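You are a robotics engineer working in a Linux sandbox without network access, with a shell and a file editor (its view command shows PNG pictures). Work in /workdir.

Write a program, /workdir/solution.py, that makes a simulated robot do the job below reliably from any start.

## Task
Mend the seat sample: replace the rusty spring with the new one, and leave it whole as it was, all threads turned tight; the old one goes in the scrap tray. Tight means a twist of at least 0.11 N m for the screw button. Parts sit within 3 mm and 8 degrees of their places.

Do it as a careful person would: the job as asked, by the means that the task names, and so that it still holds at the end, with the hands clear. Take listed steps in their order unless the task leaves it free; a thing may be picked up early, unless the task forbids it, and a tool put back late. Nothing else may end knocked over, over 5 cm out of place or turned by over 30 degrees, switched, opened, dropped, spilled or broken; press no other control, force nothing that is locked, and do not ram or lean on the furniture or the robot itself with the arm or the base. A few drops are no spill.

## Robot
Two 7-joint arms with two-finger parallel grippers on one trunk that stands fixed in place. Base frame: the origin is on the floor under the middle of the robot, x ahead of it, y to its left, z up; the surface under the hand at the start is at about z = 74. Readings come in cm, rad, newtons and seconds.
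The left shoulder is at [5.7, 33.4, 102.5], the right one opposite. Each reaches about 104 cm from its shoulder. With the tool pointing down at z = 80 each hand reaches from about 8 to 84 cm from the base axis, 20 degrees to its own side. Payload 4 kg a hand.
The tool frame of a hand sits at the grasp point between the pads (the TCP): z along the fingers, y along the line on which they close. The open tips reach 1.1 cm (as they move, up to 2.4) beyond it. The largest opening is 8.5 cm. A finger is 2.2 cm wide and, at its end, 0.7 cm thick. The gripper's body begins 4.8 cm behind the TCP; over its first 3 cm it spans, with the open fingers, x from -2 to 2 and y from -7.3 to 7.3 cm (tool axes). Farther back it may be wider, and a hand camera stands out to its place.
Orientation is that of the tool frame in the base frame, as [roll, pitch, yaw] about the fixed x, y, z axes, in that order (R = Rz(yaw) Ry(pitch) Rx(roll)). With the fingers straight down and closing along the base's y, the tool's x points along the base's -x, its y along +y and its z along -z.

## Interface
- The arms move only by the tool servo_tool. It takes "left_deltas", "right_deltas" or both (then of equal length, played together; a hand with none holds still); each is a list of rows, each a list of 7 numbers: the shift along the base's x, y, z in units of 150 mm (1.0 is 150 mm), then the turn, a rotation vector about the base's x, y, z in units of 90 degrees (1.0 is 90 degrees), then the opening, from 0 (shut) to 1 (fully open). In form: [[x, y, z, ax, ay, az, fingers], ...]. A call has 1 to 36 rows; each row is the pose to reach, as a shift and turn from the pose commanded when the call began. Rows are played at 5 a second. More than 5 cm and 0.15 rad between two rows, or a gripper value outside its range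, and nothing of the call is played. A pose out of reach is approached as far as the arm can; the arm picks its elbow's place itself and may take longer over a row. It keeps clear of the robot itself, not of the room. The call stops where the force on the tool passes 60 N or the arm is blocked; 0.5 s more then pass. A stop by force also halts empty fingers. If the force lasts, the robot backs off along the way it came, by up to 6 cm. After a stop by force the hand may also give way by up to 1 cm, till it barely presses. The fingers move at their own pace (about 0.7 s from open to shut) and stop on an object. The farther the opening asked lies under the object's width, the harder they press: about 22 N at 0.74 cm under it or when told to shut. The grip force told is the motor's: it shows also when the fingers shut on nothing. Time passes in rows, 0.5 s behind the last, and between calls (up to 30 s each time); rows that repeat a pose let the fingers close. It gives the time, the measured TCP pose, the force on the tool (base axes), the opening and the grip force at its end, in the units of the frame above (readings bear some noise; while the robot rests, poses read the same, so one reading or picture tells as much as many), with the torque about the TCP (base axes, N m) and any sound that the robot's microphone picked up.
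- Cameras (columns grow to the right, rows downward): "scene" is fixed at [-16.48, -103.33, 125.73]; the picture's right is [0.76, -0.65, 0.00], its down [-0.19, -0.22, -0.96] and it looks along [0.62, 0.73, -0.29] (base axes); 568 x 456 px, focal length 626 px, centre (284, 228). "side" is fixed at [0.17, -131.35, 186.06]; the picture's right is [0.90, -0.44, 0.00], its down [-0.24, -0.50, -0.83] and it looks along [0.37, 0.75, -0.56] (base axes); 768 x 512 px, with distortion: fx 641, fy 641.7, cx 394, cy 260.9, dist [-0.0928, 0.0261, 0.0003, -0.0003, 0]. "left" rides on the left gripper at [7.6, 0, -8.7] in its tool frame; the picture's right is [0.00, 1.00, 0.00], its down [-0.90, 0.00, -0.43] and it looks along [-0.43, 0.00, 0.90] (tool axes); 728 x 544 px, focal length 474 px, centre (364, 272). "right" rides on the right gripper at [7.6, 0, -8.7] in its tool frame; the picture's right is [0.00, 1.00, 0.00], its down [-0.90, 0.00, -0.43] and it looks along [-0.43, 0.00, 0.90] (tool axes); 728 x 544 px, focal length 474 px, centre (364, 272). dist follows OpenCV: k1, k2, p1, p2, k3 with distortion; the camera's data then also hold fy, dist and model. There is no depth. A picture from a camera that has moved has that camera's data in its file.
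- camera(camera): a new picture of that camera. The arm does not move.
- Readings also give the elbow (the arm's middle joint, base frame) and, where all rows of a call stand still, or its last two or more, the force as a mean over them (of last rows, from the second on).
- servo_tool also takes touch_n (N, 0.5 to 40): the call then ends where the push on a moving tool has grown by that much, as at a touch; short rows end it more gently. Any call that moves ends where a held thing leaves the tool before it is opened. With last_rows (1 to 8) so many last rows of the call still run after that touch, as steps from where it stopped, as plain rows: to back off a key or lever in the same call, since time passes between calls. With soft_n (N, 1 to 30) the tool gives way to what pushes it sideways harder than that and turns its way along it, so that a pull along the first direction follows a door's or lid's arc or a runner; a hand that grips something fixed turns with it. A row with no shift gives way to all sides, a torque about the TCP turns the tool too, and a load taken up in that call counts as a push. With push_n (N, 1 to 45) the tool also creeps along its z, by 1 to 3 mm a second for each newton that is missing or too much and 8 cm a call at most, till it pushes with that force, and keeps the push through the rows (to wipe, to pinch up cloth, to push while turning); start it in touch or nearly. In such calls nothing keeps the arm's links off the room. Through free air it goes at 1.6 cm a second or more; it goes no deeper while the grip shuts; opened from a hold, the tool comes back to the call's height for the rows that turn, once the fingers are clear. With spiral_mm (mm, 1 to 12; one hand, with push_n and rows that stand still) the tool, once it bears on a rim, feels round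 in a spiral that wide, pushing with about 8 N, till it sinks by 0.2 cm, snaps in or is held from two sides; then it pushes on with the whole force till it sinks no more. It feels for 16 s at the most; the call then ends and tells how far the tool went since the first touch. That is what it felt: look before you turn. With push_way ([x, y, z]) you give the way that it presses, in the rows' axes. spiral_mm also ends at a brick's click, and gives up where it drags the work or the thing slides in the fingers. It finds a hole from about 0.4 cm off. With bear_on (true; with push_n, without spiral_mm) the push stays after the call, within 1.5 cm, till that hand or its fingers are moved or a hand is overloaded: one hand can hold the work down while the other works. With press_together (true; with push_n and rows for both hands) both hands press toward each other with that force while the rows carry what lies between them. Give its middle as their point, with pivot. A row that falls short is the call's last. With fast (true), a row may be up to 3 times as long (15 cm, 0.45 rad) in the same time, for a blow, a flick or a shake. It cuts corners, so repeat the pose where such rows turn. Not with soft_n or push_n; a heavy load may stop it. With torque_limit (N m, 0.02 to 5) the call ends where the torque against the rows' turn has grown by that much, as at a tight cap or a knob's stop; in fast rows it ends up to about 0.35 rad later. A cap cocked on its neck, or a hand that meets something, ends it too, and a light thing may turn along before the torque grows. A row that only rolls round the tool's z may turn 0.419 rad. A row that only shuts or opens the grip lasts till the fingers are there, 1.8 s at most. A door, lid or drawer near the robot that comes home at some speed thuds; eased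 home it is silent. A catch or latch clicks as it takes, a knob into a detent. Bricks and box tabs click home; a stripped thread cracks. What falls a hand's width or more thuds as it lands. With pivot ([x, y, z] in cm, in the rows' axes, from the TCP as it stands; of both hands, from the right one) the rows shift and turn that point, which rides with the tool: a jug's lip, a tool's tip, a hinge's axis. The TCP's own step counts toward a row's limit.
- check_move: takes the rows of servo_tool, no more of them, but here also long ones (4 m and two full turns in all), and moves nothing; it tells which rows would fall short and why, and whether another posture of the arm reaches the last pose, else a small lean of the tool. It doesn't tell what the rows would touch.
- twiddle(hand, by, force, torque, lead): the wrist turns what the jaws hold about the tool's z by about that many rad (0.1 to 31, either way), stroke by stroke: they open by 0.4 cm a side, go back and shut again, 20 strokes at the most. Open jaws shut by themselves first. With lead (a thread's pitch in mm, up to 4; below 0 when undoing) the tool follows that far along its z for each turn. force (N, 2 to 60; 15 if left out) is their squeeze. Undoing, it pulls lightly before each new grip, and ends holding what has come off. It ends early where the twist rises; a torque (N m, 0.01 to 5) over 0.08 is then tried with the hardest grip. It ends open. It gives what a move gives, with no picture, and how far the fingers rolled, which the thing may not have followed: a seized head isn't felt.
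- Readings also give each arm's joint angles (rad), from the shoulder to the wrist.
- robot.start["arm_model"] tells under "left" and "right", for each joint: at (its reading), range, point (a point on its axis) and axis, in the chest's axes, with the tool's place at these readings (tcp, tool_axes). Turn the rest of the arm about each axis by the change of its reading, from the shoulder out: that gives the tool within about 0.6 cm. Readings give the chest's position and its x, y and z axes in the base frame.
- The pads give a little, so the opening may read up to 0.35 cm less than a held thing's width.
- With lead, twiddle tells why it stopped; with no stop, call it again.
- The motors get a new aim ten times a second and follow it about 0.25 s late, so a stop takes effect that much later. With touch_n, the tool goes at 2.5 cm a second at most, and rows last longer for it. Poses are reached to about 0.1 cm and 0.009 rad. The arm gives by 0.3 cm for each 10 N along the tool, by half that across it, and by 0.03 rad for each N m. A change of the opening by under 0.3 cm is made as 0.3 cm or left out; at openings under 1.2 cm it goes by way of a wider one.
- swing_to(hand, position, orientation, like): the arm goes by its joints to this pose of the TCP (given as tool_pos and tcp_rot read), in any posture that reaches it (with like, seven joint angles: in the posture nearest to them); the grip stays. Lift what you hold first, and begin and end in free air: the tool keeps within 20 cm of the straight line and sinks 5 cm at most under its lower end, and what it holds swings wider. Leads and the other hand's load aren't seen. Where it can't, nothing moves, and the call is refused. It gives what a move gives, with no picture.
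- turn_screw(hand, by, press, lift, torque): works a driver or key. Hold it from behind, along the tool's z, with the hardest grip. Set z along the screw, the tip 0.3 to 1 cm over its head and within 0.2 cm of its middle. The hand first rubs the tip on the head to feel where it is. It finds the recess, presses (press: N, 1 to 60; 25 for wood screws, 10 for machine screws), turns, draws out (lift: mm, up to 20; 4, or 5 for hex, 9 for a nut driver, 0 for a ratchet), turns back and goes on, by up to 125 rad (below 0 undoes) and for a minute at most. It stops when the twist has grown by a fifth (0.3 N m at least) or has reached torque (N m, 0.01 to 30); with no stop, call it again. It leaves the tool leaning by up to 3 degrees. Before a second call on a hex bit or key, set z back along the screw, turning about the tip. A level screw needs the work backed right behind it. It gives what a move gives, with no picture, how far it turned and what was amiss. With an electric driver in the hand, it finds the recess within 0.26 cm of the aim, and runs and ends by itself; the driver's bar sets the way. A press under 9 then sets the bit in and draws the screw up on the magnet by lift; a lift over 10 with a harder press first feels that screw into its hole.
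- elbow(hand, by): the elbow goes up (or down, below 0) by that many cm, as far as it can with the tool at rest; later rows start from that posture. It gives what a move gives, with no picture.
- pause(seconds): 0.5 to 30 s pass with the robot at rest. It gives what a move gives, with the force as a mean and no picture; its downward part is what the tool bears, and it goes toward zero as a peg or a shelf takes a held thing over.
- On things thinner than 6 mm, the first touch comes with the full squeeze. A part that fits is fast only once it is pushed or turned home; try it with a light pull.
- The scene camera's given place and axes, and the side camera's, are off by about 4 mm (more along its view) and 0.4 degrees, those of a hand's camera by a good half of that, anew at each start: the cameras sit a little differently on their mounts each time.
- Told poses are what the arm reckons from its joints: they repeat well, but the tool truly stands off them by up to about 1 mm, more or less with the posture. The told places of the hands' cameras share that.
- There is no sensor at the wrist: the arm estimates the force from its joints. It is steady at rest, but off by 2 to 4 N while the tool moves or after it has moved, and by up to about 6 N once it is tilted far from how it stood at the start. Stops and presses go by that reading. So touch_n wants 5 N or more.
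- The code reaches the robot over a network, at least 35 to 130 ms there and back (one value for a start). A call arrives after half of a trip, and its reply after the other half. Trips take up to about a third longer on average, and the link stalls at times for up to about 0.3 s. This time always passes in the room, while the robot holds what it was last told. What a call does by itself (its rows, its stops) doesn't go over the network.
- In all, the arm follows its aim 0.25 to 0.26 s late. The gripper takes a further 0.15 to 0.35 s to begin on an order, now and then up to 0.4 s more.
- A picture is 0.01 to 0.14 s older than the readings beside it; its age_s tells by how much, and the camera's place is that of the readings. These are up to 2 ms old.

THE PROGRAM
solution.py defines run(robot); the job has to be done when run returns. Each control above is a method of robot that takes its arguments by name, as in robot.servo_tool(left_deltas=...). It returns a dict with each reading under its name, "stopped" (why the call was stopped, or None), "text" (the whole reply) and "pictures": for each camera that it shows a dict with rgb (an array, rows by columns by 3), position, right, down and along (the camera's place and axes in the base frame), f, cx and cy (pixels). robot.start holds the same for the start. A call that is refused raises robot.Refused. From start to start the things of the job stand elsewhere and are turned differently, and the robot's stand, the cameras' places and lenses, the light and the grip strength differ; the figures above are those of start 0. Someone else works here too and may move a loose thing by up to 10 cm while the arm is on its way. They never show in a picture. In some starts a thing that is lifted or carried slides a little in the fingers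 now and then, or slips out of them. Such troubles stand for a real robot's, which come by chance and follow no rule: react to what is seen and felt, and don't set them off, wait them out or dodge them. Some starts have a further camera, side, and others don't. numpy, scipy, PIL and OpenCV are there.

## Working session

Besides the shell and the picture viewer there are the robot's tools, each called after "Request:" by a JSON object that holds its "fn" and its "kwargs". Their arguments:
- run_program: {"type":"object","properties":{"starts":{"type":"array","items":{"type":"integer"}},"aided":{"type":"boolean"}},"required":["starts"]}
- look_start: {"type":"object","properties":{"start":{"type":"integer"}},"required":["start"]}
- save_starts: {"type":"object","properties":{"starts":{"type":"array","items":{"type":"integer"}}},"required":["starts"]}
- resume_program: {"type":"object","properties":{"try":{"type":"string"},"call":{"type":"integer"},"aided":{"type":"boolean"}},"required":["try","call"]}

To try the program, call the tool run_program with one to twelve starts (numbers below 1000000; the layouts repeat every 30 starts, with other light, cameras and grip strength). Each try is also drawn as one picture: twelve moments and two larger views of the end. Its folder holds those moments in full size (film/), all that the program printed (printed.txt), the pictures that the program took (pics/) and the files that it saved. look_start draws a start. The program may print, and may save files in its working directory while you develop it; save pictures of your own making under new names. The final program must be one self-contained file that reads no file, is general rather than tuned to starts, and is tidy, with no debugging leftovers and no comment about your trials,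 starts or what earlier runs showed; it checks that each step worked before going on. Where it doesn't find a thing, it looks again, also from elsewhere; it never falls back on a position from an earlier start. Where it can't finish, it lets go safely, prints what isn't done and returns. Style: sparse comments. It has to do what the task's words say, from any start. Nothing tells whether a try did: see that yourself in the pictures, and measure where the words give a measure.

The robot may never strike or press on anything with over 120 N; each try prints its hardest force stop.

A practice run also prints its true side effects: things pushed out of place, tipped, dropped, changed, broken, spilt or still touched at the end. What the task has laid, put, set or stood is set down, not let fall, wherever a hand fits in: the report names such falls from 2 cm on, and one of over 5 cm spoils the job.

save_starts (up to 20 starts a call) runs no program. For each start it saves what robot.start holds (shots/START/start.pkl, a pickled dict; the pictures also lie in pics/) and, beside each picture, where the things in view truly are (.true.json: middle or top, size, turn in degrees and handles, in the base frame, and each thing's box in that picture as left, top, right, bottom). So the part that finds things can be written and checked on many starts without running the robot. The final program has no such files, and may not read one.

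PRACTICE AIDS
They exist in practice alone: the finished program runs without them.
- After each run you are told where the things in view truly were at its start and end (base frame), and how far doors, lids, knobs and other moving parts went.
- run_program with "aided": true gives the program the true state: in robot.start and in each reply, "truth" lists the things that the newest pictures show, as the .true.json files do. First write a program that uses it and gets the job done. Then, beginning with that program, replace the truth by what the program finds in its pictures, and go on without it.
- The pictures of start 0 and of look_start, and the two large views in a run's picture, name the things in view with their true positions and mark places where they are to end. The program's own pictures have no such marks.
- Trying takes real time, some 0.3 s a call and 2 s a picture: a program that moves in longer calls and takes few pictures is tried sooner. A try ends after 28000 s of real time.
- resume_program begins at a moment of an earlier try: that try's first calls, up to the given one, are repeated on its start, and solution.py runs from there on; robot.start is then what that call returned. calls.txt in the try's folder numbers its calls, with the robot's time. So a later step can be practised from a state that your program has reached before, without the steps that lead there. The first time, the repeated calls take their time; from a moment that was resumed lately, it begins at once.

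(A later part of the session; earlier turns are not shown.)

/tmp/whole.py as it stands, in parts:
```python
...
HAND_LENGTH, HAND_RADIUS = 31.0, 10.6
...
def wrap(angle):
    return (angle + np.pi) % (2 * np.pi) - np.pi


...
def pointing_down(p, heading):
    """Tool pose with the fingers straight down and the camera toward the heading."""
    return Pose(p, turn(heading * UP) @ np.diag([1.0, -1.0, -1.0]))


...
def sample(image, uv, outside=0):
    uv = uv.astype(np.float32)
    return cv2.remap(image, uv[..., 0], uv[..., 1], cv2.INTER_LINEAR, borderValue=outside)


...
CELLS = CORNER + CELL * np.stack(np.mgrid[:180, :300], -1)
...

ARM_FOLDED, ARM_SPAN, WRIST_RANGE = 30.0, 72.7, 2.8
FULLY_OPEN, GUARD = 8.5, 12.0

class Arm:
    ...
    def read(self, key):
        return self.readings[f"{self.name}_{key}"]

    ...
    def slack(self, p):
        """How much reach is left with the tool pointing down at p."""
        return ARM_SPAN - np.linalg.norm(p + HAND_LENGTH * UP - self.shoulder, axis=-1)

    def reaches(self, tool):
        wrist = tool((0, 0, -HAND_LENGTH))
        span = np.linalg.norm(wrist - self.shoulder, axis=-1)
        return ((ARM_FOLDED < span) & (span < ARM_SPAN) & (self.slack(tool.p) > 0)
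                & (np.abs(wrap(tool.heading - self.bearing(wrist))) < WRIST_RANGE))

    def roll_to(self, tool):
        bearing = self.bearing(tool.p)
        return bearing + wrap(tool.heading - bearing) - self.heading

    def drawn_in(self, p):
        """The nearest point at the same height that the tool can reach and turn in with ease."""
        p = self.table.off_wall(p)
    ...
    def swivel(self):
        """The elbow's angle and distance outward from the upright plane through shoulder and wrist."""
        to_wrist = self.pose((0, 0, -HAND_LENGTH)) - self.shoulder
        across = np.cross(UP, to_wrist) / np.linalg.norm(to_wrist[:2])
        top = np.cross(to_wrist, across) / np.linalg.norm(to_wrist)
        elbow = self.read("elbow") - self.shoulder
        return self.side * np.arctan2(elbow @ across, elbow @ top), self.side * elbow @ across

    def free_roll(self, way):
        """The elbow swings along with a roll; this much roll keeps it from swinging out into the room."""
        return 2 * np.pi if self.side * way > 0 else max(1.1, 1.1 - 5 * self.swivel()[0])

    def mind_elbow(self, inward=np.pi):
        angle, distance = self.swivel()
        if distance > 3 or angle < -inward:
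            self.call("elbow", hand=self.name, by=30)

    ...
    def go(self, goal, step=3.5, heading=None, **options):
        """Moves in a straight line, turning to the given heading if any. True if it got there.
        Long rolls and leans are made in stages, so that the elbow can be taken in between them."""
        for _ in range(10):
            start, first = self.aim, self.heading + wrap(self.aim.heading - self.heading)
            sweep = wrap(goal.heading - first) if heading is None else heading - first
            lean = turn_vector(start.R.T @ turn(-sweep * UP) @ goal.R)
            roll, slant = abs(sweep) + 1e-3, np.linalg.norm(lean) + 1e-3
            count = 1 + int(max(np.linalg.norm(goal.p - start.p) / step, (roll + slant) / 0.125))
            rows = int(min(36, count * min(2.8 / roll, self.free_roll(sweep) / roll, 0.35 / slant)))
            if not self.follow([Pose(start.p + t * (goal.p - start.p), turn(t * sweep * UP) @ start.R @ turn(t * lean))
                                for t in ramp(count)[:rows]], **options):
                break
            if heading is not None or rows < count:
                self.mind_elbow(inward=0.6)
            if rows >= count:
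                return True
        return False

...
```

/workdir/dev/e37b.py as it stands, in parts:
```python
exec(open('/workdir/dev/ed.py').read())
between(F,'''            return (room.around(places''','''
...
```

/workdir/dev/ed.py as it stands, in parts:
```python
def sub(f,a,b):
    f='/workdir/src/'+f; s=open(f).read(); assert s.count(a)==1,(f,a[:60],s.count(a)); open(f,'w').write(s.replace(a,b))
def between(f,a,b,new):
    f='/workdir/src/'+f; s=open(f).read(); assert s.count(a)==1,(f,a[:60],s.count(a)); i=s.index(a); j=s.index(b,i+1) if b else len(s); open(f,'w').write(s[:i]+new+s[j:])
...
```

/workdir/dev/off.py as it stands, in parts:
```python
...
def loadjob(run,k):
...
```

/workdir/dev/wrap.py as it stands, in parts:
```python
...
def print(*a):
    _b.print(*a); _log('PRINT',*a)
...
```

```bash
cd /workdir; cat dev/elb.py; echo ------; cat dev/chains.py; echo ------; cat dev/lean.py; echo -----; cat dev/ed.py; echo ----; cat dev/build.py; ls runs | tail -40
```

```text
import re,glob,os,sys,numpy as np,collections
pat=sys.argv[1] if len(sys.argv)>1 else '03[4-8]'
T=collections.defaultdict(list); W=collections.defaultdict(list)
for d in sorted(glob.glob(f'/workdir/runs/{pat}_start*')):
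    if not os.path.exists(d+'/log.txt'): continue
    s=open(d+'/log.txt').read(); m=re.search(r'inspect \[ *(\S+) +(\S+)',s)
    if not m: continue
    S=(round(float(m[1])*2)/2,round(float(m[2])*2)/2); S=(5*round((S[0]-.5)/5)+.5,5*round((S[1]-3.5)/5)+3.5); prev=None
    for l in s.split('\n'):
        m=re.match(r'#(\d+)\[\S+ l (?:n=\d+ d=\[.*?\] a=\[(.*?)\]|\w+).*-> \[(.*?)\] h=\S+ q7=(\S+) el=(\S+)',l)
        if not m: continue
        el,q7=float(m[5]),float(m[4]); p=np.array(m[3].split(),float)
        if m[2] and prev:
            a=np.array(m[2].split(),float)
            if abs(a[:2]).max()<.03:
                W[S].append((el-S[1],round(a[2],1),os.path.basename(d),m[1]))
                if a[2]<-.8 and abs(p[1]-S[1]-12.8)<.6 and abs(p[0]-S[0])<.6 and p[2]<97: T[S,round(a[2]*2)/2].append((prev[0],prev[1],el,q7))
        prev=el,q7
for S in sorted(W): w=sorted(W[S])[::-1]; print(S,'closest',w[:2],'n>34:',sum(x[0]>34 for x in w))
for k in sorted(T):
    if len(T[k])>3: print(k,len(T[k]),np.median(T[k],axis=0).round(1),'max el',max(t[2] for t in T[k]))
------
# plan-only simulation: from a tumbled pose, how many regrasps till upright?
exec(open('/workdir/dev/off.py').read())
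import time
def setpose(arm,tool,w):
    arm.readings[arm.name+'_tool_pos']=list(tool.p); arm.readings[arm.name+'_tcp_rot']=list(Rotation.from_matrix(tool.R).as_euler('xyz')); arm.readings[arm.name+'_gripper_width']=w
    q=list(arm.readings[arm.name+'_joint angles']); q[6]=-arm.side*wrap(tool.heading-arm.bearing(tool.p)); arm.readings[arm.name+'_joint angles']=q
def chain(job,part,pose):
    out=''
    for k in range(7):
        part.pose,part.awry=pose,True
        for arm in sorted(job.arms,key=lambda a:a is not job.arm_for(part)):
            tool=job.best_grip(arm,part,pose)
            if tool: break
        else: return out+' NOGRIP'
        arm.load=part; arm.hold=part.hold(pose.inverse()*tool); setpose(arm,tool,part.across(pose,tool)-.1); arm.opening=3
        try: goal=job.parking(arm)
        except Setback: arm.load=None; return out+' NOROOM'
        aw=arm.awkward; arm.load=None
        t=np.arccos(goal.R[2,2]); out+=f' {arm.name[0]}{np.degrees(t):.0f}'
        if not aw: return out+' ok'
        rest=np.round(t/(np.pi/2))*np.pi/2; ax=goal.R[:,2]; h=np.arctan2(ax[1],ax[0])
        pose=upright(np.r_[goal(part.middle)[:2],job.table.top],h)*part.standing((0,rest,0))
    return out+' LOOP'
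rng=np.random.default_rng(0)
import collections
for run in sys.argv[1:]:
  for st,name in ((8,'spring'),(2,'b1'),(13,'b1'),(14,'b0')):
    C=collections.Counter()
    for i in range(8):
        job=loadjob(run,st); part=dict(spring=job.spring,b0=job.buttons[0],b1=job.buttons[1])[name]
        if part in job.fitted: job.fitted.remove(part)
        room=job.room(part); pl=CELLS[room.to_clutter>3.2]; pl=pl[np.linalg.norm(pl-job.sample.p[:2],axis=1)<30]; p=pl[rng.integers(len(pl))]
        tilt=np.pi if (i%2 or name!='spring') else np.pi/2
        r=chain(job,part,upright(np.r_[p,job.table.top],rng.uniform(-3,3))*part.standing((0,tilt,0)))
        C[r.split()[-1]+str(len(r.split())-1)]+=1
        if not r.endswith('ok'): print('   ',name,p,round(tilt,1),r)
    print(run,st,name,dict(C),flush=True)
------
exec(open('/workdir/dev/off.py').read())
S=np.array([5.7,33.4,102.5]); L1,L2=42.1,31.4
def bend(tool):
    w=tool((0,0,-31))-S; d=np.linalg.norm(w); u=w/d; across=np.cross(UP,u); across/=np.linalg.norm(across); top=np.cross(u,across)
    c=np.clip((d*d+L2*L2-L1*L1)/(2*d*L2),-1,1); f=c*u-np.sqrt(1-c*c)*top; g=np.cross(across,f); z=tool.R[:,2]
    return np.arctan2(z@g,z@f),np.arcsin(z@across),d,across
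rows=[]
for d in sorted(glob.glob('/workdir/runs/0[23][0-9]_start*')):
    run=os.path.basename(d)
    if int(run[:3])<28 or not os.path.exists(d+'/log.txt'): continue
    R=None; lines=open(d+'/log.txt').read().split('\n')
    for i,l in enumerate(lines):
        m=re.match(r'#(\d+) pic left',l)
        if m:
            try: R=pickle.load(open(f'{d}/v{m[1]}.pkl','rb'))['tool'][1]
            except Exception: R=None
        m=re.match(r'#(\d+)\[\S+ l n=\d+ d=\[.*?\] a=\[(.*?)\].*-> \[(.*?)\] h=\S+ q7=\S+ el=(\S+)',l)
        if m and R is not None:
            a=np.array(m[2].split(),float); R=turn(a)@R; T=Pose(np.array(m[3].split(),float),R)
            lean='upper arm leant' in lines[i+1] or 'forearm leant' in lines[i+1]
            if T.tilt>.2 and np.linalg.norm(a[:2])>.03 or lean: rows.append((run,int(m[1]),*bend(T)[:3],T.tilt,float(m[4]),lean,T.p[1]))
            if 'STOP' in l and np.linalg.norm(a)>.05: R=None
print(len(rows))
X=np.array([r[2:] for r in rows],float)
print('bend \\ lateral: max elbow y (count)')
B=[-1,-.3,0,.2,.4,.6,.8,1.1,1.5,3]; La=[-1,-.5,-.25,0,.25,.5,1]
for a,b in zip(B,B[1:]):
    print(f'{a:4}..{b:4}',*[(lambda s:f'{s[:,4].max():3.0f}/{np.median(s[:,4]):3.0f}({len(s):3})' if len(s) else '      -     ')(X[(X[:,0]>=a)&(X[:,0]<b)&(X[:,1]>=c)&(X[:,1]<e)]) for c,e in zip(La,La[1:])])
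for r in rows:
    if r[7] or r[6]>42: print(r[0],r[1],np.round(r[2:7],2),r[7],r[8])
-----
def sub(f,a,b):
    f='/workdir/src/'+f; s=open(f).read(); assert s.count(a)==1,(f,a[:60],s.count(a)); open(f,'w').write(s.replace(a,b))
def between(f,a,b,new):
    f='/workdir/src/'+f; s=open(f).read(); assert s.count(a)==1,(f,a[:60],s.count(a)); i=s.index(a); j=s.index(b,i+1) if b else len(s); open(f,'w').write(s[:i]+new+s[j:])
A,B,C,D,E,F='a_geom.py','b_see.py','c_parts.py','d_map.py','e_arm.py','f_job.py'
----
"""build.py final | dev [last] | resume RUN first [last] ; env EXP=file adds an experiment"""
import sys,glob,os
src=''.join(open(f).read() for f in sorted(glob.glob('/workdir/src/[a-y]_*.py')))
a=sys.argv[1:]
if a[0]!='final':
    state,first,last=(None,0,int(a[1]) if len(a)>1 else None) if a[0]=='dev' else (a[1],int(a[2]),int(a[3]) if len(a)>3 else None)
    src+=f'\nSTATE,FIRST,LAST,EXPERIMENT={state!r},{first},{last},None\n'+open('/workdir/dev/wrap.py').read()
    if os.environ.get('EXP'): src+=open(os.environ['EXP']).read()
    if state: os.system(f"grep '==== step {first} ' /workdir/runs/{state}/log.txt")
compile(src,'solution.py','exec'); open('/workdir/solution.py','w').write(src); print(len(src.split('\n')),'lines')
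035_start137
035_start138
035_start139
035_start143
036_start145
036_start146
036_start147
036_start148
036_start149
036_start150
036_start151
036_start152
036_start153
036_start154
036_start155
036_start156
037_start128
037_start131
037_start138
037_start145
037_start146
037_start147
037_start148
037_start150
037_start153
037_start154
037_start155
037_start156
038_start131
038_start148
038_start150
038_start154
038_start200
038_start201
038_start202
038_start203
038_start204
038_start205
038_start206
038_start207
```

```bash
cd /workdir; cat src/d_map.py; python3 dev/elb.py '03[4-8]' 2>&1 | cut -c1-220
```

```text
CELL, CORNER, HIGHEST = 0.5, np.array([15.0, -70.0]), 30
CELLS = CORNER + CELL * np.stack(np.mgrid[:180, :300], -1)


def from_above(view, image, z):
    return sample(image, view.project(np.dstack([CELLS, np.full(CELLS.shape[:2], z)])))


def disc(radius):
    return cv2.getStructuringElement(cv2.MORPH_ELLIPSE, (2 * int(radius / CELL) + 1,) * 2)


def footprint(points, corner=CORNER, shape=CELLS.shape[:2]):
    cells = np.round(16 * (points[:, :2] - corner)[:, ::-1] / CELL).astype(np.int32)
    return cv2.fillConvexPoly(np.zeros(shape, np.uint8), cv2.convexHull(cells), 1, shift=4)


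def distances(blocked):
    return (cv2.distanceTransform((~blocked).astype(np.uint8), cv2.DIST_L2, 5) - 0.5) * CELL


def cell_index(points):
    cells = np.round((points[..., :2] - CORNER) / CELL).astype(int)
    return tuple(np.clip(cells[..., k], 0, CELLS.shape[k] - 1) for k in (0, 1))


def likely_places(views, part, levels, count=4, least=0.5, apart=4.0, ceiling=np.inf):
    """Where the part's colour, seen from above, has the part's shape and something else around it."""
    half = int(np.abs(part.solid[:, :2]).max() / CELL) + 12
    kernels = []
    for heading in part.headings():
        inner = footprint(upright((0, 0, 0), heading)(part.solid), -half * CELL, (2 * half + 1,) * 2)
        ring = cv2.dilate(inner, disc(2.5)) - cv2.dilate(inner, disc(1.0))
        kernels.append((heading, inner / inner.sum() - 0.6 * ring / ring.sum()))
    scores, stands = np.zeros(CELLS.shape[:2]), np.zeros(CELLS.shape)
    for level in levels:
        z = level + part.height / 2
        seen = sum(from_above(view, view.open, z) for view in views)
        votes = sum(from_above(view, view.open * (2 * view.mask(part.colour) - 1), z) for view in views)
        for heading, kernel in kernels:
            score = cv2.filter2D(votes / np.maximum(seen, 1), -1, kernel, borderType=cv2.BORDER_CONSTANT)
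            score *= level <= ceiling
            stands[score > scores] = level, heading
            scores = np.maximum(scores, score)
    places = []
    while len(places) < count and scores.max() > least:
        cell = np.unravel_index(np.argmax(scores), scores.shape)
        places.append(upright((*CELLS[cell], stands[cell][0]), stands[cell][1]))
        offsets = (CELLS - CELLS[cell]) @ places[-1].R[:2, :2]
        scores[np.linalg.norm(offsets / (np.divide(*np.ptp(part.solid, axis=0)[:2]), 1), axis=2) < apart] = 0
    return places


def fallen_fits(views, part, room, near, radius):
    """Fits of the part around a pose, on anything that could bear it and in any attitude, the likeliest first."""
    def borne(pose):
        return room.top - part.depth_doubt < part.foot(pose) < ceiling[cell_index(pose(part.middle))]

    def fitted(starts):
        fits = [fit(views, start, part.model, part.tumble, part.reaches, part.middle) for start in starts]
        return [found for found in fits if found.seen > 0.4 and borne(found.pose)]

    def doubt(found):
        away = np.linalg.norm((found.pose(part.middle) - near(part.middle))[:2])
        return part.slant_doubt * np.sin(2 * found.pose.tilt) + 0.008 * away - found.sure

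    ceiling = room.support(part.solid[:, 0].max() + 2) + 3.1
    nearby = np.where(np.linalg.norm(CELLS - near(part.middle)[:2], axis=2) < radius, ceiling, 0)
    places = likely_places(views, part, room.top + np.arange(0, 21.1, 1.5), part.guesses, 0.2, 2.0, nearby)
    fits = sorted(fitted([near] + places), key=lambda found: -found.sure)
    seeds = places[:part.seeds] + [found.pose for found in fits[:5]]
    fits += fitted(upright(seed(part.middle) - part.middle, seed.heading) * leaning(part.middle, attitude)
                   for seed in seeds for attitude in part.attitudes)
    return sorted(fits, key=doubt)


def sight_gap(view, point, other):
    """How far the other point lies from the line of sight to this one."""
    ray = point - view.camera.p
    return np.linalg.norm(np.cross(ray, other - point)) / np.linalg.norm(ray)


class Table:
    """What stands on the table, as a bound on the height over each cell: wherever a camera
    has seen bare wood, its line of sight was free. Beyond its left end may be a wall."""

    def __init__(self):
        self.top, self.end = 74.0, np.inf
        self.heights = np.full(CELLS.shape[:2], float(HIGHEST + 1))

    def carve(self, view):
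        wood = cv2.morphologyEx(view.mask("wood"), cv2.MORPH_CLOSE, np.ones((5, 5))) * view.open
        for height in range(HIGHEST + 1):
            free = from_above(view, wood, self.top + height) > 0.5
            self.heights[free] = np.minimum(self.heights[free], height)
        self.end = max(CELLS[0, (self.heights == 0).sum(0) > 20, 1], default=np.inf)

    def off_wall(self, p):
        """The nearest point at which an upright hand can turn without passing the table's end."""
        return np.minimum(p, (np.inf, self.end - HAND_RADIUS, np.inf))

    def forget(self, points):
        """Takes a thing off the map because it is kept track of by itself."""
        self.heights[cv2.dilate(footprint(points), disc(2.0)) > 0] = 0

    def room(self, solids):
        """solids are the known things, each as a heading and its points."""
        bare = cv2.morphologyEx((self.heights == 0).astype(np.uint8), cv2.MORPH_OPEN, disc(1.5))
        _, labels, stats, _ = cv2.connectedComponentsWithStats(bare)
        bare = labels == 1 + np.argmax(np.r_[stats[1:, cv2.CC_STAT_AREA], 0])
        along_edge = bare.sum(0) > 20
        bare[:int(np.median(np.argmax(bare, axis=0)[along_edge] if along_edge.any() else 0))] = False
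        before_edge = (np.cumsum(bare, axis=0) == 0) & along_edge
        return Room(self, bare, np.where(before_edge, 0, self.heights), solids)


class Room:
    def __init__(self, table, bare, unknown, solids):
        self.top, self.end, self.bare, self.solids = table.top, table.end, bare, solids
        self.known = np.max([footprint(points) * (points[:, 2].max() - self.top) for _, points in solids], axis=0)
        heights = np.maximum(unknown, self.known)
        self.to_clutter = distances(~bare | (heights > 0))
        self.to_taller = np.array([distances(heights > max(level - 0.3, 0.3)) for level in range(HIGHEST + 1)])

    def support(self, radius):
        """For each cell of the table, the height of the tallest known thing within the radius."""
        table = cv2.morphologyEx(self.bare.astype(np.uint8), cv2.MORPH_CLOSE, disc(6.0))
        return table * (self.top + cv2.dilate(self.known, disc(radius)))

    def on_table(self, points):
        """How far each point lies inside the bare part of the table."""
        return self.to_clutter[cell_index(points)]

    def around(self, points):
        """How far each point lies from anything that may reach up to it."""
        levels = np.clip(points[..., 2] - self.top, 0, HIGHEST).astype(int)
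        return self.to_taller[(levels, *cell_index(points))]

    def clearance(self, points):
        """How far all points keep beside or over the known things."""
        gaps = []
        for heading, solid in self.solids:
            solid, local = solid @ turn(heading * UP), points @ turn(heading * UP)
            gaps.append(np.c_[local - solid.max(0), (solid.min(0) - local)[:, :2]].max(1).min())
        return min(gaps)

    def ease(self, points):
        """A score for how freely a hand with these points fits in."""
        clearance, around = self.clearance(points), self.around(points)
        cramped = np.sum((around < 0.5) & (points[:, 2] > self.top + 20))
        if clearance < 0.05 or points[:, 1].max() > self.end + 1.5:
            return -np.inf
        return min(around.min(), 2.5) + 2 * min(clearance, 0.7) - 3 * cramped
(55.5, 8.5) closest [(37.5, np.float64(0.0), '038_start201', '628'), (37.5, np.float64(-0.0), '038_start201', '627')] n>34: 30
(55.5, 13.5) closest [(38.5, np.float64(-5.6), '037_start147', '844'), (38.5, np.float64(-5.6), '037_start128', '724')] n>34: 43
(55.5, 18.5) closest [(35.5, np.float64(-5.6), '035_start127', '152'), (35.5, np.float64(-5.6), '035_start127', '136')] n>34: 5
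(60.5, 8.5) closest [(36.5, np.float64(0.0), '038_start154', '159'), (36.5, np.float64(-2.2), '034_start124', '619')] n>34: 255
(60.5, 13.5) closest [(34.5, np.float64(-5.1), '034_start101', '149'), (34.5, np.float64(-5.3), '034_start101', '131')] n>34: 15
(60.5, 18.5) closest [(32.5, np.float64(-5.0), '037_start148', '149'), (32.5, np.float64(-5.0), '034_start135', '152')] n>34: 0
(65.5, 8.5) closest [(32.5, np.float64(-2.1), '034_start138', '810'), (32.5, np.float64(-5.3), '035_start130', '174')] n>34: 0
(65.5, 18.5) closest [(29.5, np.float64(-5.6), '037_start156', '804'), (29.5, np.float64(-5.6), '037_start156', '163')] n>34: 0
((55.5, 8.5), -5.5) 10 [ 7.  -2.1 46.   2.1] max el 46.0
((55.5, 13.5), -5.5) 45 [ 8.  -2.  50.   2.1] max el 52.0
((55.5, 13.5), -1.0) 4 [34.   1.  47.   1.7] max el 49.0
((55.5, 18.5), -5.5) 6 [11.  -2.1 54.   2.1] max el 54.0
((60.5, 8.5), -5.5) 244 [10.  -2.2 44.   2.2] max el 45.0
((60.5, 8.5), -5.0) 12 [13.  -2.3 44.   1.8] max el 45.0
((60.5, 8.5), -1.5) 5 [26.  -0.1 42.   0.9] max el 42.0
((60.5, 8.5), -1.0) 33 [31.   0.8 41.   1.5] max el 44.0
((60.5, 13.5), -5.5) 43 [11.  -2.2 47.   2.2] max el 48.0
((60.5, 13.5), -5.0) 8 [14.  -2.3 47.   1.7] max el 48.0
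((60.5, 13.5), -1.0) 5 [34.   0.8 45.   1.5] max el 47.0
((60.5, 18.5), -5.5) 31 [14.  -2.2 51.   2.2] max el 51.0
((60.5, 18.5), -5.0) 8 [17.  -2.3 50.   1.8] max el 51.0
((65.5, 8.5), -5.5) 41 [14.  -2.3 40.   2.4] max el 41.0
((65.5, 18.5), -5.5) 26 [18.  -2.3 47.   2.3] max el 48.0
```

```bash
cd /workdir; cat src/c_parts.py
```

```text
# Straight edges of the fully open finger on the tool's +y side.
FINGER_EDGES = [
    ((-0.6, 4.25, 1.203), (0.6, 4.25, 1.203), "dark"),
    ((-1.084, 4.25, -2.2), (-1.084, 4.25, 0.4), "dark"),
    ((1.122, 4.377, 0.4), (1.122, 4.377, -2.5), "dark"),
    ((1.122, 4.89, -2.5), (1.122, 4.89, -0.6), "dark"),
    ((1.122, 4.28, 0.82), (1.122, 4.8, 0.82), None),
    ((1.122, 4.4, -2.549), (1.122, 4.8, -2.549), "dark"),
]
HELD = 1e-4


def finger_model(view, pose):
    return [trace(view, pose, np.array([a, b][::side]) * (1, side, 1), 3.0, inside)
            for side in (1, -1) for a, b, inside in FINGER_EDGES]


def find_mount(view):
    """How the camera must be moved on the hand for the open fingers to appear where they are."""
    edges = [e for e in finger_model(view, view.tool) if e.inside]
    points = np.concatenate([e.points for e in edges])[::2]
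    normals = np.concatenate([e.in_picture(view, view.tool)[1] for e in edges])[::2]
    brightness = cv2.GaussianBlur(np.log(view.rgb.sum(2) + 10), (0, 0), 1.5)
    shifts = box(*[np.arange(-0.8, 0.81, 0.08)] * 3)
    uv = view.project(view.tool(points + shifts[:, None]))
    contrast = sample(brightness, uv + 2 * normals) - sample(brightness, uv - 2 * normals)
    start = view.tool * Pose(shifts[np.argmax(np.clip(contrast, -0.3, 0.3).sum(1))])
    spread = (0.3, 0.3, 0.3, 0.005, 0.005, 0.005, 0.001)
    fingers = fit([view], start, finger_model, spread, (5, 3, 2), masked=False)
    return fingers.pose.inverse() * view.tool if fingers.match > 0.75 else None


class Part:
    """A loose thing. grip is the TCP in its frame, wide the opening to come with and squeeze how far to shut
    under its width. A part that has got away is astray from its last pose, and awry once it is found."""

    reaches, least_match, least_fallen, peek = (20, 10, 5, 3, 2), 0.6, 0.5, 10 * UP

    def __init__(self, name, colour, solid, grip=(0, 0, 0), wide=0.0, squeeze=0.75):
        self.name, self.colour, self.solid = name, colour, solid
        self.grip, self.wide, self.squeeze = np.array(grip, float), wide, squeeze
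        self.height = solid[:, 2].max()
        self.middle = self.height / 2 * UP
        self.pose, self.astray, self.awry = None, None, False
        self.failed_grips = []

    def lose(self, pose):
        self.pose, self.astray, self.awry = None, pose, False

    def has_balked(self, arm, tool):
        return any(user is arm and np.linalg.norm(tool.p - other.p) < 2
                   and np.linalg.norm(turn_vector(tool.R @ other.R.T)) < 0.25 for user, other in self.failed_grips)

    def foot(self, pose):
        return pose(self.solid)[:, 2].min()

    def across(self, pose, tool):
        """Its width between the fingers."""
        return np.ptp(pose(self.solid) @ tool.R[:, 1])

    def sits_at(self, seat):
        """Whether its anchors are at the seat's, or no higher over them than its rod or peg allows."""
        off = np.abs(seat.inverse()(self.pose(self.anchors))) - np.abs(self.anchors)
        return (np.abs(off) < (self.play, self.play, self.rise)).all()

    def standing(self, vector):
        """The pose in which it stands on the origin, turned by this vector."""
        pose = leaning(self.middle, vector)
        return pose + -self.foot(pose) * UP

    def as_held(self, hold):
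        """How it stands when an upright hand sets it down."""
        return self.standing(turn_vector(pointing_down((0, 0, 0), 0.0).R @ hold.R))

    def model(self, view, pose):
        return [silhouette(view, pose, self.solid, self.colour)]

    def headings(self):
        return np.radians(np.arange(0, 180, 5))

    def fit_resting(self, views, start, sink=HELD, pitch=HELD):
        return fit(views, start, self.model, (1.0, 1.0, sink, HELD, pitch, 0.1, HELD), self.reaches)

    def fit_between(self, view):
        return self.fit_resting([view], self.pose)


class Tray(Part):
    reaches, least_match, floor = (20, 10, 5, 3), 0.4, 0.4
    walls = [wall * (side, side, 1) for side in (1, -1)
             for wall in (box((4.8, 5.25), (-6.45, 6.45), (0, 2.7)), box((-5.25, 5.25), (6.0, 6.45), (0, 2.7)))]
    walls.append(box((-5, 5), (-6, 6), (0, floor)))

    def __init__(self):
        corners = box((-4.1, 4.1), (-5.3, 5.3), (0,))[:, None] + lathe([(0, 1.15), (2.7, 1.15)], 16)
        super().__init__("scrap tray", "red", corners.reshape(-1, 3))

    def holds(self, part):
        return (np.abs(self.pose.inverse()(part.pose(part.middle))) < (4.0, 5.0, 4.5)).all()


class Round(Part):
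    """core is the point on its axis that comes between the fingers."""

    guesses, seeds, tumble, slant_doubt, depth_doubt = 30, 3, (1, 1, 1, 0.3, 0.3, HELD, HELD), 0.1, 0.45
    most_lean, tilt_cost = 0.75, 12
    attitudes = list(lathe([(0, 1.0), (0, np.pi / 2)], 8)) + [(np.pi, 0, 0)]

    def headings(self):
        return [0.0]

    def grips(self, pose):
        """Tool poses to take it with, each with a cost. A leaning hand can turn it toward upright;
        by its ends it can only be carried to a better place."""
        axis = pose.R[:, 2]
        headings = np.radians(np.arange(0, 360, 10))
        if pose.tilt > 0.1:
            headings = np.arctan2(*axis[1::-1]) + np.radians(np.arange(0, 360, 90 if pose.tilt > 1.3 else 180))
        low = pose(self.core)[2] - self.foot(pose) < 0.8
        for heading in headings:
            ahead = upright(pose(self.core), heading)
            by_ends = abs(axis @ ahead.R[:, 1]) > 0.7
            tilt = np.pi if by_ends else np.arctan2(axis @ ahead.R[:, 0], axis[2])
            reach = np.zeros(3) if by_ends else self.grip - self.core
            for lean in self.most_lean * np.array([0, 0.5, 1, -0.5, -1]):
                remains = max(0, abs(wrap(tilt - lean)) - self.most_lean)
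                cost = self.tilt_cost * remains + 4 * abs(lean) + 0.5 * (lean < 0) + by_ends
                for aside in np.sign(lean) * np.array([0.7, 0.3]) if low and lean else [0]:
                    yield ahead * pitched(lean) * pointing_down(reach - (aside, 0, 0), 0.0), cost

    def hold(self, grip):
        return grip.inverse() * upright((0, 0, 0), np.arctan2(grip.R[0, 1], -grip.R[1, 1]))

    def best_stand(self, hold):
        """How near to upright the hand can stand it: on its foot, its side or its head."""
        if abs(hold.R[1, 2]) > 0.7 or not self.tilt_cost:
            return self.as_held(hold)
        tilt = np.arctan2(hold.R[0, 2], -hold.R[2, 2])
        rest = np.pi / 2 * np.ceil((abs(tilt) - self.most_lean - 0.2) / (np.pi / 2)) * np.sign(tilt)
        return self.standing((0, np.clip(rest, tilt - self.most_lean, tilt + self.most_lean), 0))

    def turned_over(self, pose):
        return pose * leaning(self.middle, (np.pi, 0, 0))

    def likeliest(self, view, pose):
        """Its outline hardly tells which end is which: the hole in its foot does, or else its last pose."""
        if pose.tilt < 0.3:
            pose = upright(pose(self.middle) - self.middle)
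        if pose.R[:, 2] @ self.astray.R[:, 2] < -0.5:
            pose = self.turned_over(pose)
        sight = pose.inverse()(view.camera.p) - self.middle
        if abs(sight[2]) < 0.5 * np.linalg.norm(sight):
            return pose
        face = self.height * (sight[2] > 0)
        inner, outer = (sample(view.colour[..., 2], view.project(pose(lathe([(face, r) for r in radii], 16)))[None])
                        for radii in ((0, 0.15, 0.3, 0.45), (0.9, 1.1)))
        hole = np.percentile(inner, 10) < np.median(outer) - 0.6
        return self.turned_over(pose) if hole == (sight[2] > 0) else pose

    def fit_resting(self, views, start, sink=HELD, pitch=HELD):
        return fit(views, start, self.model, (1.0, 1.0, sink, pitch, pitch, HELD, HELD), self.reaches)

    def slips(self):
        leans = [(0, 0.3, 0), (0, -0.3, 0)] + list(lathe([(0, 0.55)], 8))
        return ([Pose((shift, 0, 0)) for shift in (0.7, -0.7, 1.5, -1.5)]
                + [leaning(self.middle, lean) + (shift, 0, 0) for shift in (0, 0.8, -0.8) for lean in leans])

    def fit_held(self, view, start, opening):
        """The outline shows a lean only roughly, so a small one is taken for none."""
        fits = [fit([view], start, self.model, (0.5, 0.05, 0.3, lean / 2, lean, HELD, HELD), (32,) + self.reaches,
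                    self.middle) for lean in (HELD, 0.15)]
        lean = np.linalg.norm(turn_vector(fits[1].pose.R @ start.R.T))
        return fits[1] if lean > 0.05 and fits[1].match > fits[0].match else fits[0]


class Spring(Round):
    reaches, least_match, least_fallen, core = (20, 10, 6, 4), 0.68, 0.62, 2.9 * UP
    anchors, play, rise = box((0,), (0,), (0, 5.85)), 0.35, 0.45

    def __init__(self, name, colour):
        profile = [(5.85 * t, 2.07 + 0.395 * np.sin(np.pi * t) ** 0.64) for t in np.linspace(0, 1, 11)]
        super().__init__(name, colour, lathe(profile), (0, 0, 3.8), 6.8, 0.73)


class RustySpring(Spring):
    """As scrap, it need not be stood up."""

    tilt_cost = 0

    def likeliest(self, view, pose):
        return upright(pose(self.middle) - self.middle) if pose.tilt < 0.3 else pose


class Button(Round):
    core = 0.5 * UP
    anchors, play, rise = box((0,), (0,), (0, 1.7)), 0.6, 1.2

    def __init__(self, name, end):
        dome = [(1.72 - 0.715 * t * t, 1.55 * t) for t in (1, 0.92, 0.8, 0.6, 0.4, 0.2)]
        super().__init__(name, "yellow", lathe([(0, 1.55)] + dome), (0, 0, 2.65), 4.6, 0.9)
        self.end, self.turns = end, THREAD_TURNS


class Pad(Part):
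    """Held lightly by its middle: a hard squeeze narrows the holes, and a tilted pad wedges on the rods."""

    width, peek = 5.45, np.array([7.0, 0.0, 12.5])
    guesses, seeds, tumble, slant_doubt, depth_doubt = 8, 8, (1, 1, 1, 0.3, 0.1, 0.1, HELD), 0.0, 1.3
    attitudes = [(roll, 0, 0) for roll in (0.5, -0.5, 1.0, -1.0, np.pi / 2)] + [(0, 0.25, 0), (0, -0.25, 0)]

    def __init__(self, name, colour, level, height, rounding=0.03):
        super().__init__(name, colour, rounded_box(29.6, self.width, height, rounding), (0, 0, 2.35), 7.0)
        self.level, self.rise = level, ROD_TOP + 0.6 - level
        self.anchors, self.play = box((ROD_AT, -ROD_AT), (0,), (0,)), 0.6

    def grips(self, pose):
        """Tool poses to take it with, each with a cost that grows toward its ends and with a roll against it."""
        roll, pitch, heading = Rotation.from_matrix(pose.R).as_euler("xyz")
        for lean in {0.0, *np.clip(roll, (-0.3, -0.6), (0.3, 0.6))} if abs(roll) < 1.1 else {0.0}:
            frame = upright(pose(self.middle), heading) * pitched(np.clip(pitch, -0.5, 0.5)) * rolled(lean)
            depth = -self.foot(frame.inverse() * pose * Pose(R=np.diag([0, 1, 1])))
            for x in (0, 4, -4, 8, -8, 11, -11, 13.3, -13.3):
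                place = frame.inverse()(pose(self.middle + (x, 0, 0))) + max(self.grip[2] - depth, depth - 1.6) * UP
                yield frame * pointing_down(place, 0.0), 0.6 * abs(x) + 4 * abs(roll - lean)

    def presses(self, pose):
        """Tool poses that put the shut fingertips on an end, each with the way to drag it and a cost."""
        for end, lean, roll in itertools.product((1, -1), (0, 0.3, 0.6), (0, 0.3, -0.3)):
            top = pose(self.middle + (13.3 * end, 0, 0)) + min(self.height / 2 / np.cos(pose.tilt), 2.7) * UP
            tip = upright(top, pose.heading) * pitched(end * lean) * rolled(roll)
            way = upright((0, 0, 0), pose.heading)((end, 0, 0))
            yield tip * pointing_down(finger_reach(0) * UP, 0.0), way, 2 * (lean + abs(roll))

    def hold(self, grip):
        return grip.inverse()

    def best_stand(self, hold):
        """Let go on an edge, it lies down by itself; one that stands on its side is tipped a little."""
        roll = np.arctan2(hold.R[1, 2], -hold.R[2, 2])
        return self.standing((roll * (0 if abs(roll) < 0.15 else 1 if abs(roll) < 1.1 else 0.72), 0, 0))

    def likeliest(self, view, pose):
        """It is the same whichever way round it lies, and its outline shows a roll only roughly."""
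        roll, pitch, heading = Rotation.from_matrix(pose.R).as_euler("xyz")
        roll = wrap(2 * roll) / 2
        angles = roll * (abs(roll) > 0.25), pitch * (abs(pitch) > 0.03), heading
        pose = Pose(pose(self.middle), Rotation.from_euler("xyz", angles).as_matrix())
        return pose * upright(-self.middle, np.pi * (np.cos(heading - 0.5) < 0))

    def fit_resting(self, views, start, sink=HELD, pitch=HELD):
        spread = (1.0, 1.0, sink, HELD, pitch, 0.1, 0.01 if sink == HELD else HELD)
        return fit(views, start, self.model, spread, self.reaches)

    def fit_between(self, view):
        return fit([view], self.pose, self.model, (HELD, 1.0, HELD, HELD, HELD, 0.1, 0.02), self.reaches)

    def slips(self):
        return [leaning(self.middle, (0, sign * angle, 0)) + sign * rise * UP for sign in (1, -1)
                for angle, rise in [(0, 0.5), (0.08, 0), (0.2, 0), (0, 1.0), (0.35, 0)]]

    def fit_held(self, view, start, opening):
        """The fingers keep it centred and straight, so only its slip and pitch are taken from the picture."""
        found = fit([view], start, self.model, (HELD, 0.1, 0.5, 0.005, 0.1, 0.02, 0.002), (32,) + self.reaches,
                    self.middle, min(1.0, (opening - 0.05) / self.width))
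        change = start.inverse() * found.pose
        found.pose = start * (leaning(self.middle, turn_vector(change.R) * (0, 1, 0))
                              + (change(self.middle) - self.middle) * UP)
        return found


# The sample, in a frame on the table under its middle.
ROD_AT, ROD_SHOULDER, ROD_TOP = 12.8, 18.2, 19.4
SLAT_TOP, PEG_TOP, COVER_TOP = 6.2, 7.1, 18.6
SLOTS = (-8.1, -2.7, 2.7, 8.1)
PITCH, THREAD_TURNS = 0.1, 6.1
BOARD = box((-18, 18), (-5, 5), (0, 2.6))
SLAT = box((-14.8, 14.8), (-2.75, 2.75), (0, SLAT_TOP))
BLOCKS = [box((x - 1.9, x + 1.9), (-2.75, 2.75), (SLAT_TOP, 12.2)) for x in (ROD_AT, -ROD_AT)]
ROD = lathe([(0, 0.35), (ROD_TOP, 0.35)], 8)


def block_model(view, pose):
    return [silhouette(view, pose, block, "green") for block in BLOCKS]


def find_rod(view, guess, covered):
    """The foot of the rod that stands within 3 mm of the guess: where its tip's outline has the most contrast."""
    tip = lathe([(COVER_TOP if covered else 18.25, 0.315), (19.0, 0.325), (19.3, 0.2)], 24)
    edges = silhouette(view, Pose(guess), tip, None, 1.5)
    normals = edges.in_picture(view, Pose(guess))[1]
    feet = guess + box(*[np.arange(-0.3, 0.31, 0.01)] * 2, (0,))
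    uv, image = view.project(feet[:, None] + edges.points), np.sqrt(view.rgb)
    contrast = np.linalg.norm(sample(image, uv + 1.2 * normals) - sample(image, uv - 1.2 * normals), axis=2)
    return feet[np.argmax(np.sqrt(contrast).sum(1))]
```

```bash
cd /workdir; cp -r src dev/src_before_039; cat > /tmp/e1.py <<'EOF'
exec(open('/workdir/dev/ed.py').read())
sub(E,"ARM_FOLDED, ARM_SPAN, WRIST_RANGE = 30.0, 72.7, 2.8\n","UPPER_ARM, FOREARM, ARM_FOLDED, ARM_SPAN, WRIST_RANGE = 42.1, 31.4, 30.0, 72.7, 2.8\n")
between(E,"    def reaches(self, tool):","    def roll_to",'''    def reaches(self, tool):
        """Whether the tool gets there; leaning, it needs a bent wrist, or else the elbow swings out."""
        wrist = tool((0, 0, -HAND_LENGTH))
        span, bearing = np.linalg.norm(wrist - self.shoulder, axis=-1), self.bearing(wrist)
        fold = np.arccos(np.clip((span ** 2 + FOREARM ** 2 - UPPER_ARM ** 2) / (2 * span * FOREARM), -1, 1))
        way = complex(*tool.R[:2, 2]) * np.exp(-1j * bearing)
        bend = np.arcsin((wrist[..., 2] - self.shoulder[2]) / span) - fold - np.arctan2(tool.R[2, 2], way.real)
        return ((ARM_FOLDED < span) & (span < ARM_SPAN) & (self.slack(tool.p) > 0)
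                & (np.abs(wrap(tool.heading - bearing)) < WRIST_RANGE)
                & (wrap(bend) > min(0.2, tool.tilt) + np.maximum(0, -self.side * way.imag)))

''')
between(E,"    def free_roll(self, way):","    def mind_elbow",'''    def free_roll(self, way):
        """The elbow swings along with a roll; this much roll keeps it from swinging out to the table's end."""
        if self.side * way > 0:
            return 2 * np.pi
        to_end = self.table.end - 10 - self.read("elbow")[1]
        return np.clip(to_end / 9, 0.5, max(1.1, 1.1 - 5 * self.swivel()[0]))

''')
sub(E,"        for _ in range(10):\n            start, first","        for _ in range(15):\n            start, first")
EOF
python3 /tmp/e1.py; cat dev/off.py | head -50
cat > /tmp/t1.py <<'EOF'
exec(open('/workdir/dev/off.py').read())
for d in sorted(glob.glob('/workdir/runs/038_start*')):
    run=os.path.basename(d)
    try:
        j=loadjob(run,1); j2=loadjob(run,13) if os.path.exists(d+'/state13.pkl') else j
        print(run,j.sample.p.round(1),'end-y',round(j.table.end-j.sample.p[1],1),round(j2.table.end-j.sample.p[1],1))
    except Exception as e: print(run,repr(e))
EOF
python3 /tmp/t1.py; ls runs/038_start150 | grep -v '^v' | head -30
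```

```text
import pickle,json,glob,sys,os
src=''.join(open(f).read() for f in sorted(glob.glob('/workdir/src/[a-y]_*.py')))
open('/tmp/whole.py','w').write(src)
exec(compile(src,'/tmp/whole.py','exec'))
np.set_printoptions(precision=3,suppress=True,linewidth=200)
_View=View
def View(p,tool,w,mount,wood):
    if np.linalg.norm(mount.p)<2: mount=mount*tool.inverse()*Pose(p['position'],np.transpose([p[k] for k in('right','down','along')]))
    return _View(p,tool,w,mount,wood)
def toolof(r,h): return Pose(r[h+'_tool_pos'],Rotation.from_euler('xyz',r[h+'_tcp_rot']).as_matrix())
def startview(s,h,mount=Pose()):
    st=pickle.load(open(f'/workdir/shots/{s}/start.pkl','rb')); p=st['pictures'][h]
    return View(p,toolof(st,h),st[h+'_gripper_width'],mount,table_colour(p['rgb']))
def starttruth(s):
    T=[]
    for c in('left','right','scene','side'):
        f=f'/workdir/shots/{s}/pics/000_{c}.true.json'
        if os.path.exists(f):
            for t in json.load(open(f))['things']:
                if not any(u['name']==t['name'] and u['centre']==t['centre'] for u in T): T.append(t)
    return T
def oldview(path,s,mount=Pose(),h='left'):
    p=pickle.load(open('/workdir/runs/'+path+'.pkl','rb')); st=pickle.load(open(f'/workdir/shots/{s}/start.pkl','rb'))
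    v=View(p,toolof(p['read'],h),p['read'][h+'_gripper_width'],mount,table_colour(st['pictures'][h]['rgb'])); v.truth=p['truth']; v.read=p['read']
    return v
def canvas(v,s=1,gamma=1): return cv2.resize((255*(v.rgb[...,::-1]/255)**gamma).astype(np.uint8),None,fx=s,fy=s,interpolation=cv2.INTER_CUBIC)
def dots(im,uv,s=1,c=(0,0,255),r=1):
    for u in uv:
        if abs(u).max()<3000: cv2.circle(im,tuple(np.round(((u+.5)*s-.5)*16).astype(int)),int(r*16),c,-1,cv2.LINE_AA,4)
def overlay(v,pose,model,s=1,im=None,c=(0,0,255),gamma=1,nar=0):
    im=canvas(v,s,gamma) if im is None else im
    pose=pose*Pose(R=np.diag([1,1-nar,1]))
    for e in model(v,pose): dots(im,v.project(pose(e.points)),s,c)
    return im
def grid(ims,cols,out='/tmp/m.png',scale=1):
    h=max(i.shape[0] for i in ims);w=max(i.shape[1] for i in ims)
    M=np.zeros((-(-len(ims)//cols)*h,cols*w,3),np.uint8)
    for k,i in enumerate(ims): M[k//cols*h:k//cols*h+i.shape[0],k%cols*w:k%cols*w+i.shape[1]]=i
    cv2.imwrite(out,cv2.resize(M,None,fx=scale,fy=scale,interpolation=cv2.INTER_AREA))
def around(im,v,X,r,s):
    u=((v.project(np.array(X,float))+.5)*s).astype(int)+600; im=cv2.copyMakeBorder(im,600,600,600,600,0)
    u=np.clip(u,r,[im.shape[1]-r,im.shape[0]-r])
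    return im[u[1]-r:u[1]+r,u[0]-r:u[0]+r]
PAL={'wood':(120,180,220),'yellow':(0,255,255),'pink':(200,120,255),'blue':(255,100,0),'green':(0,200,0),'grey':(200,200,200),'rust':(0,80,200),'red':(0,0,255)}
def classes(v):
    im=np.zeros(v.rgb.shape,np.uint8)
    for k,c in PAL.items(): im[v.mask(k)>0]=c
    im[v.open==0]//=3
    return im
_M={}
038_start131 [60.5 13.5 73.9] end-y 41.5 41.5
038_start148 [60.6 18.5 74. ] end-y 41.5 41.5
038_start150 [60.5  8.5 73.9] end-y 41.5 41.5
038_start154 [60.5  8.5 73.9] end-y 41.5 41.5
038_start200 [60.5  8.6 74. ] end-y 41.9 41.9
038_start201 [55.5  8.5 74. ] end-y 41.5 41.5
038_start202 [60.5 13.4 73.9] end-y 41.6 42.1
038_start203 [60.4  8.6 73.9] end-y 41.4 41.4
038_start204 [60.5  8.4 73.9] end-y 41.6 41.6
038_start205 [60.5  8.5 74. ] end-y 41.5 41.5
038_start206 [60.5  8.5 73.9] end-y 41.5 42.0
038_start207 [55.5 13.5 74. ] end-y 41.5 41.5
calls.txt
film
film.png
log.txt
pics
printed.txt
solution.py
state0.pkl
state1.pkl
state2.pkl
state3.pkl
state4.pkl
```

```bash
cd /workdir; cat > /tmp/t2.py <<'EOF'
exec(open('/workdir/dev/off.py').read())
j=loadjob('038_start201',1)
for arm in j.arms:
  for z in (74.5,76.4,78,84,95,100,105):
    P=np.c_[CELLS.reshape(-1,2),np.full(CELLS.size//2,z)]
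    t=pointing_down((0,0,0),0.0)+P
    w=t((0,0,-31)); sp=np.linalg.norm(w-arm.shoulder,axis=-1)
    old=(30<sp)&(sp<72.7)&(arm.slack(t.p)>0)&(np.abs(wrap(t.heading-arm.bearing(w)))<2.8)
    print(arm.name,z,old.sum(),arm.reaches(t).sum(),end=' | ')
  print()
EOF
python3 /tmp/t2.py; (time python3 dev/chains.py 038_start201 038_start205 038_start202) 2>&1 | tail -40
```

```text
left 74.5 21278 21278 | left 76.4 21287 21287 | left 78 21307 21307 | left 84 21373 21373 | left 95 21504 21504 | left 100 21248 21248 | left 105 19872 19872 | 
right 74.5 19447 19447 | right 76.4 19460 19460 | right 78 19474 19474 | right 84 19595 19595 | right 95 19894 19894 | right 100 19772 19772 | right 105 18521 18521 | 
    spring [79.5 18. ] 3.1  NOGRIP
038_start201 8 spring {'ok3': 5, 'ok4': 2, 'NOGRIP0': 1}
038_start201 2 b1 {'ok3': 3, 'ok4': 5}
    b1 [82. 19.] 3.1  NOGRIP
038_start201 13 b1 {'ok3': 6, 'NOGRIP0': 1, 'ok4': 1}
038_start201 14 b0 {'ok4': 4, 'ok5': 4}
    spring [83. 14.] 1.6  NOGRIP
038_start205 8 spring {'ok3': 5, 'ok4': 2, 'NOGRIP0': 1}
    b1 [81. 18.] 3.1  NOGRIP
038_start205 2 b1 {'ok4': 4, 'ok3': 3, 'NOGRIP0': 1}
    b1 [84. 26.] 3.1  NOGRIP
038_start205 13 b1 {'ok3': 7, 'NOGRIP0': 1}
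    b0 [82.5 11. ] 3.1  NOGRIP
    b0 [83. 11.] 3.1  NOGRIP
    b0 [86. 11.] 3.1  NOGRIP
    b0 [82.5 18.5] 3.1  NOGRIP
038_start205 14 b0 {'ok4': 4, 'NOGRIP0': 4}
    spring [82.  21.5] 1.6  NOGRIP
038_start202 8 spring {'ok2': 1, 'ok3': 3, 'ok4': 3, 'NOGRIP0': 1}
    b1 [72.  0.] 3.1  NOGRIP
038_start202 2 b1 {'ok4': 6, 'NOGRIP0': 1, 'ok5': 1}
    b1 [79.5 30. ] 3.1  NOGRIP
038_start202 13 b1 {'ok3': 6, 'ok4': 1, 'NOGRIP0': 1}
    b0 [84.  28.5] 3.1  NOGRIP
038_start202 14 b0 {'ok3': 6, 'ok4': 1, 'NOGRIP0': 1}

real	3m25.121s
user	3m9.545s
sys	0m1.155s
```

```bash
cd /workdir; cat dev/lg.sh; P='PRINT|DROP|drop|====' W=170 bash dev/lg.sh 038_start150 | tail -30; cat dev/x5.py
```

```text
#!/bin/bash
# lg.sh RUN [from-step] [to-step] : events only
awk -v a="${2:-0}" -v b="${3:-99}" '/^==== step/{s=$3} s>=a&&s<=b' /workdir/runs/$1/log.txt | grep -v 'approached as far as the arm can: row 1$' | grep -E "${P:-^====|PRINT|STOP|fit_|find_|free_spot|inspect|feel|REFUSED|END|Error|  T }" | cut -c1-${W:-175}
==== step 0 look the job over at call 0
==== step 1 take off the right button at call 19
==== step 2 take off the left button at call 102
==== step 3 take off the cover pad at call 189
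==== step 4 take off the soft foam pad at call 227
PRINT DROP soft foam pad [50.31  8.86 99.41]
PRINT Trying to take off the soft foam pad: the soft foam pad is not in the hand
PRINT Trying to take off the soft foam pad: the soft foam pad lies where no hand can take it
PRINT Trying to take off the soft foam pad: the soft foam pad lies where no hand can take it
PRINT Trying to take off the soft foam pad: the soft foam pad lies where no hand can take it
PRINT Trying to take off the soft foam pad: the soft foam pad lies where no hand can take it
PRINT Trying to take off the soft foam pad: the soft foam pad lies where no hand can take it
PRINT Trying to take off the soft foam pad: the soft foam pad lies where no hand can take it
PRINT Trying to take off the soft foam pad: the soft foam pad lies where no hand can take it
PRINT Not done: take off the soft foam pad; take off the firm foam pad; take off the felt pad; scrap the rusty spring; fit the new spring; put back the felt pad; put back

# own drops at random moments of a carry
import random as _r
_play=Arm.play; _ARM=[None]; _COUNT={}
CHANCE=globals().get('CHANCE',{'Pad':.3,'Button':.35,'Spring':.6,'RustySpring':.4})
def _pl(self,steps,**o):
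    if _ARM[0] is None or not self.load or o: return _play(self,steps,**o)
    if len(steps)<=_ARM[0]:
        _ARM[0]-=len(steps); return _play(self,steps,**o)
    k=_ARM[0]; _ARM[0]=None; steps=steps[:k+3]; part=self.load
    wide=min(8.5,self.width+1.0)
    rows=[[*map(float,np.r_[np.divide(s,15),np.divide(v,np.pi/2)]),(self.opening if i<k else wide)/8.5] for i,(s,v) in enumerate(steps)]
    if isinstance(part,Round) and self.pose.p[2]>90 and _r.random()<.6:
        a=_r.choice([-1,1])*_r.uniform(.5,.9); ax=self.pose.R[:,1]
        rows=[[0,0,0,*map(float,ax*a*t/(np.pi/2)),self.opening/8.5] for t in ramp(8)]; rows+=[rows[-1][:6]+[wide/8.5]]*3
        rows+=[[0,0,0,*map(float,ax*a*(1-t)/(np.pi/2)),wide/8.5] for t in ramp(8)]
    self.call('servo_tool',**{self.name+'_deltas':rows}); self.aim=self.pose
    _log('PRINT DROP',part.name,self.pose.p); _play(self,[(np.zeros(3),np.zeros(3))]*3)
    return False
Arm.play=_pl
_lift=Job.lift
def _lf(self,arm):
    part=arm.load; _lift(self,arm); _ARM[0]=None
    if sum(_COUNT.values())<4 and _COUNT.get(part.name,0)<1 and _r.random()<CHANCE[type(part).__name__]:
        _COUNT[part.name]=1; _ARM[0]=_r.randrange(9 if isinstance(part,Pad) else 14)
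Job.lift=_lf
_settle=Job.settle
def _st(self,*a): _ARM[0]=None; _settle(self,*a)
Job.settle=_st
def EXPERIMENT(job):
    _r.seed(round(job.left.readings['left_tool_pos'][0]*100)+SEED); job.work()
SEED=0
```

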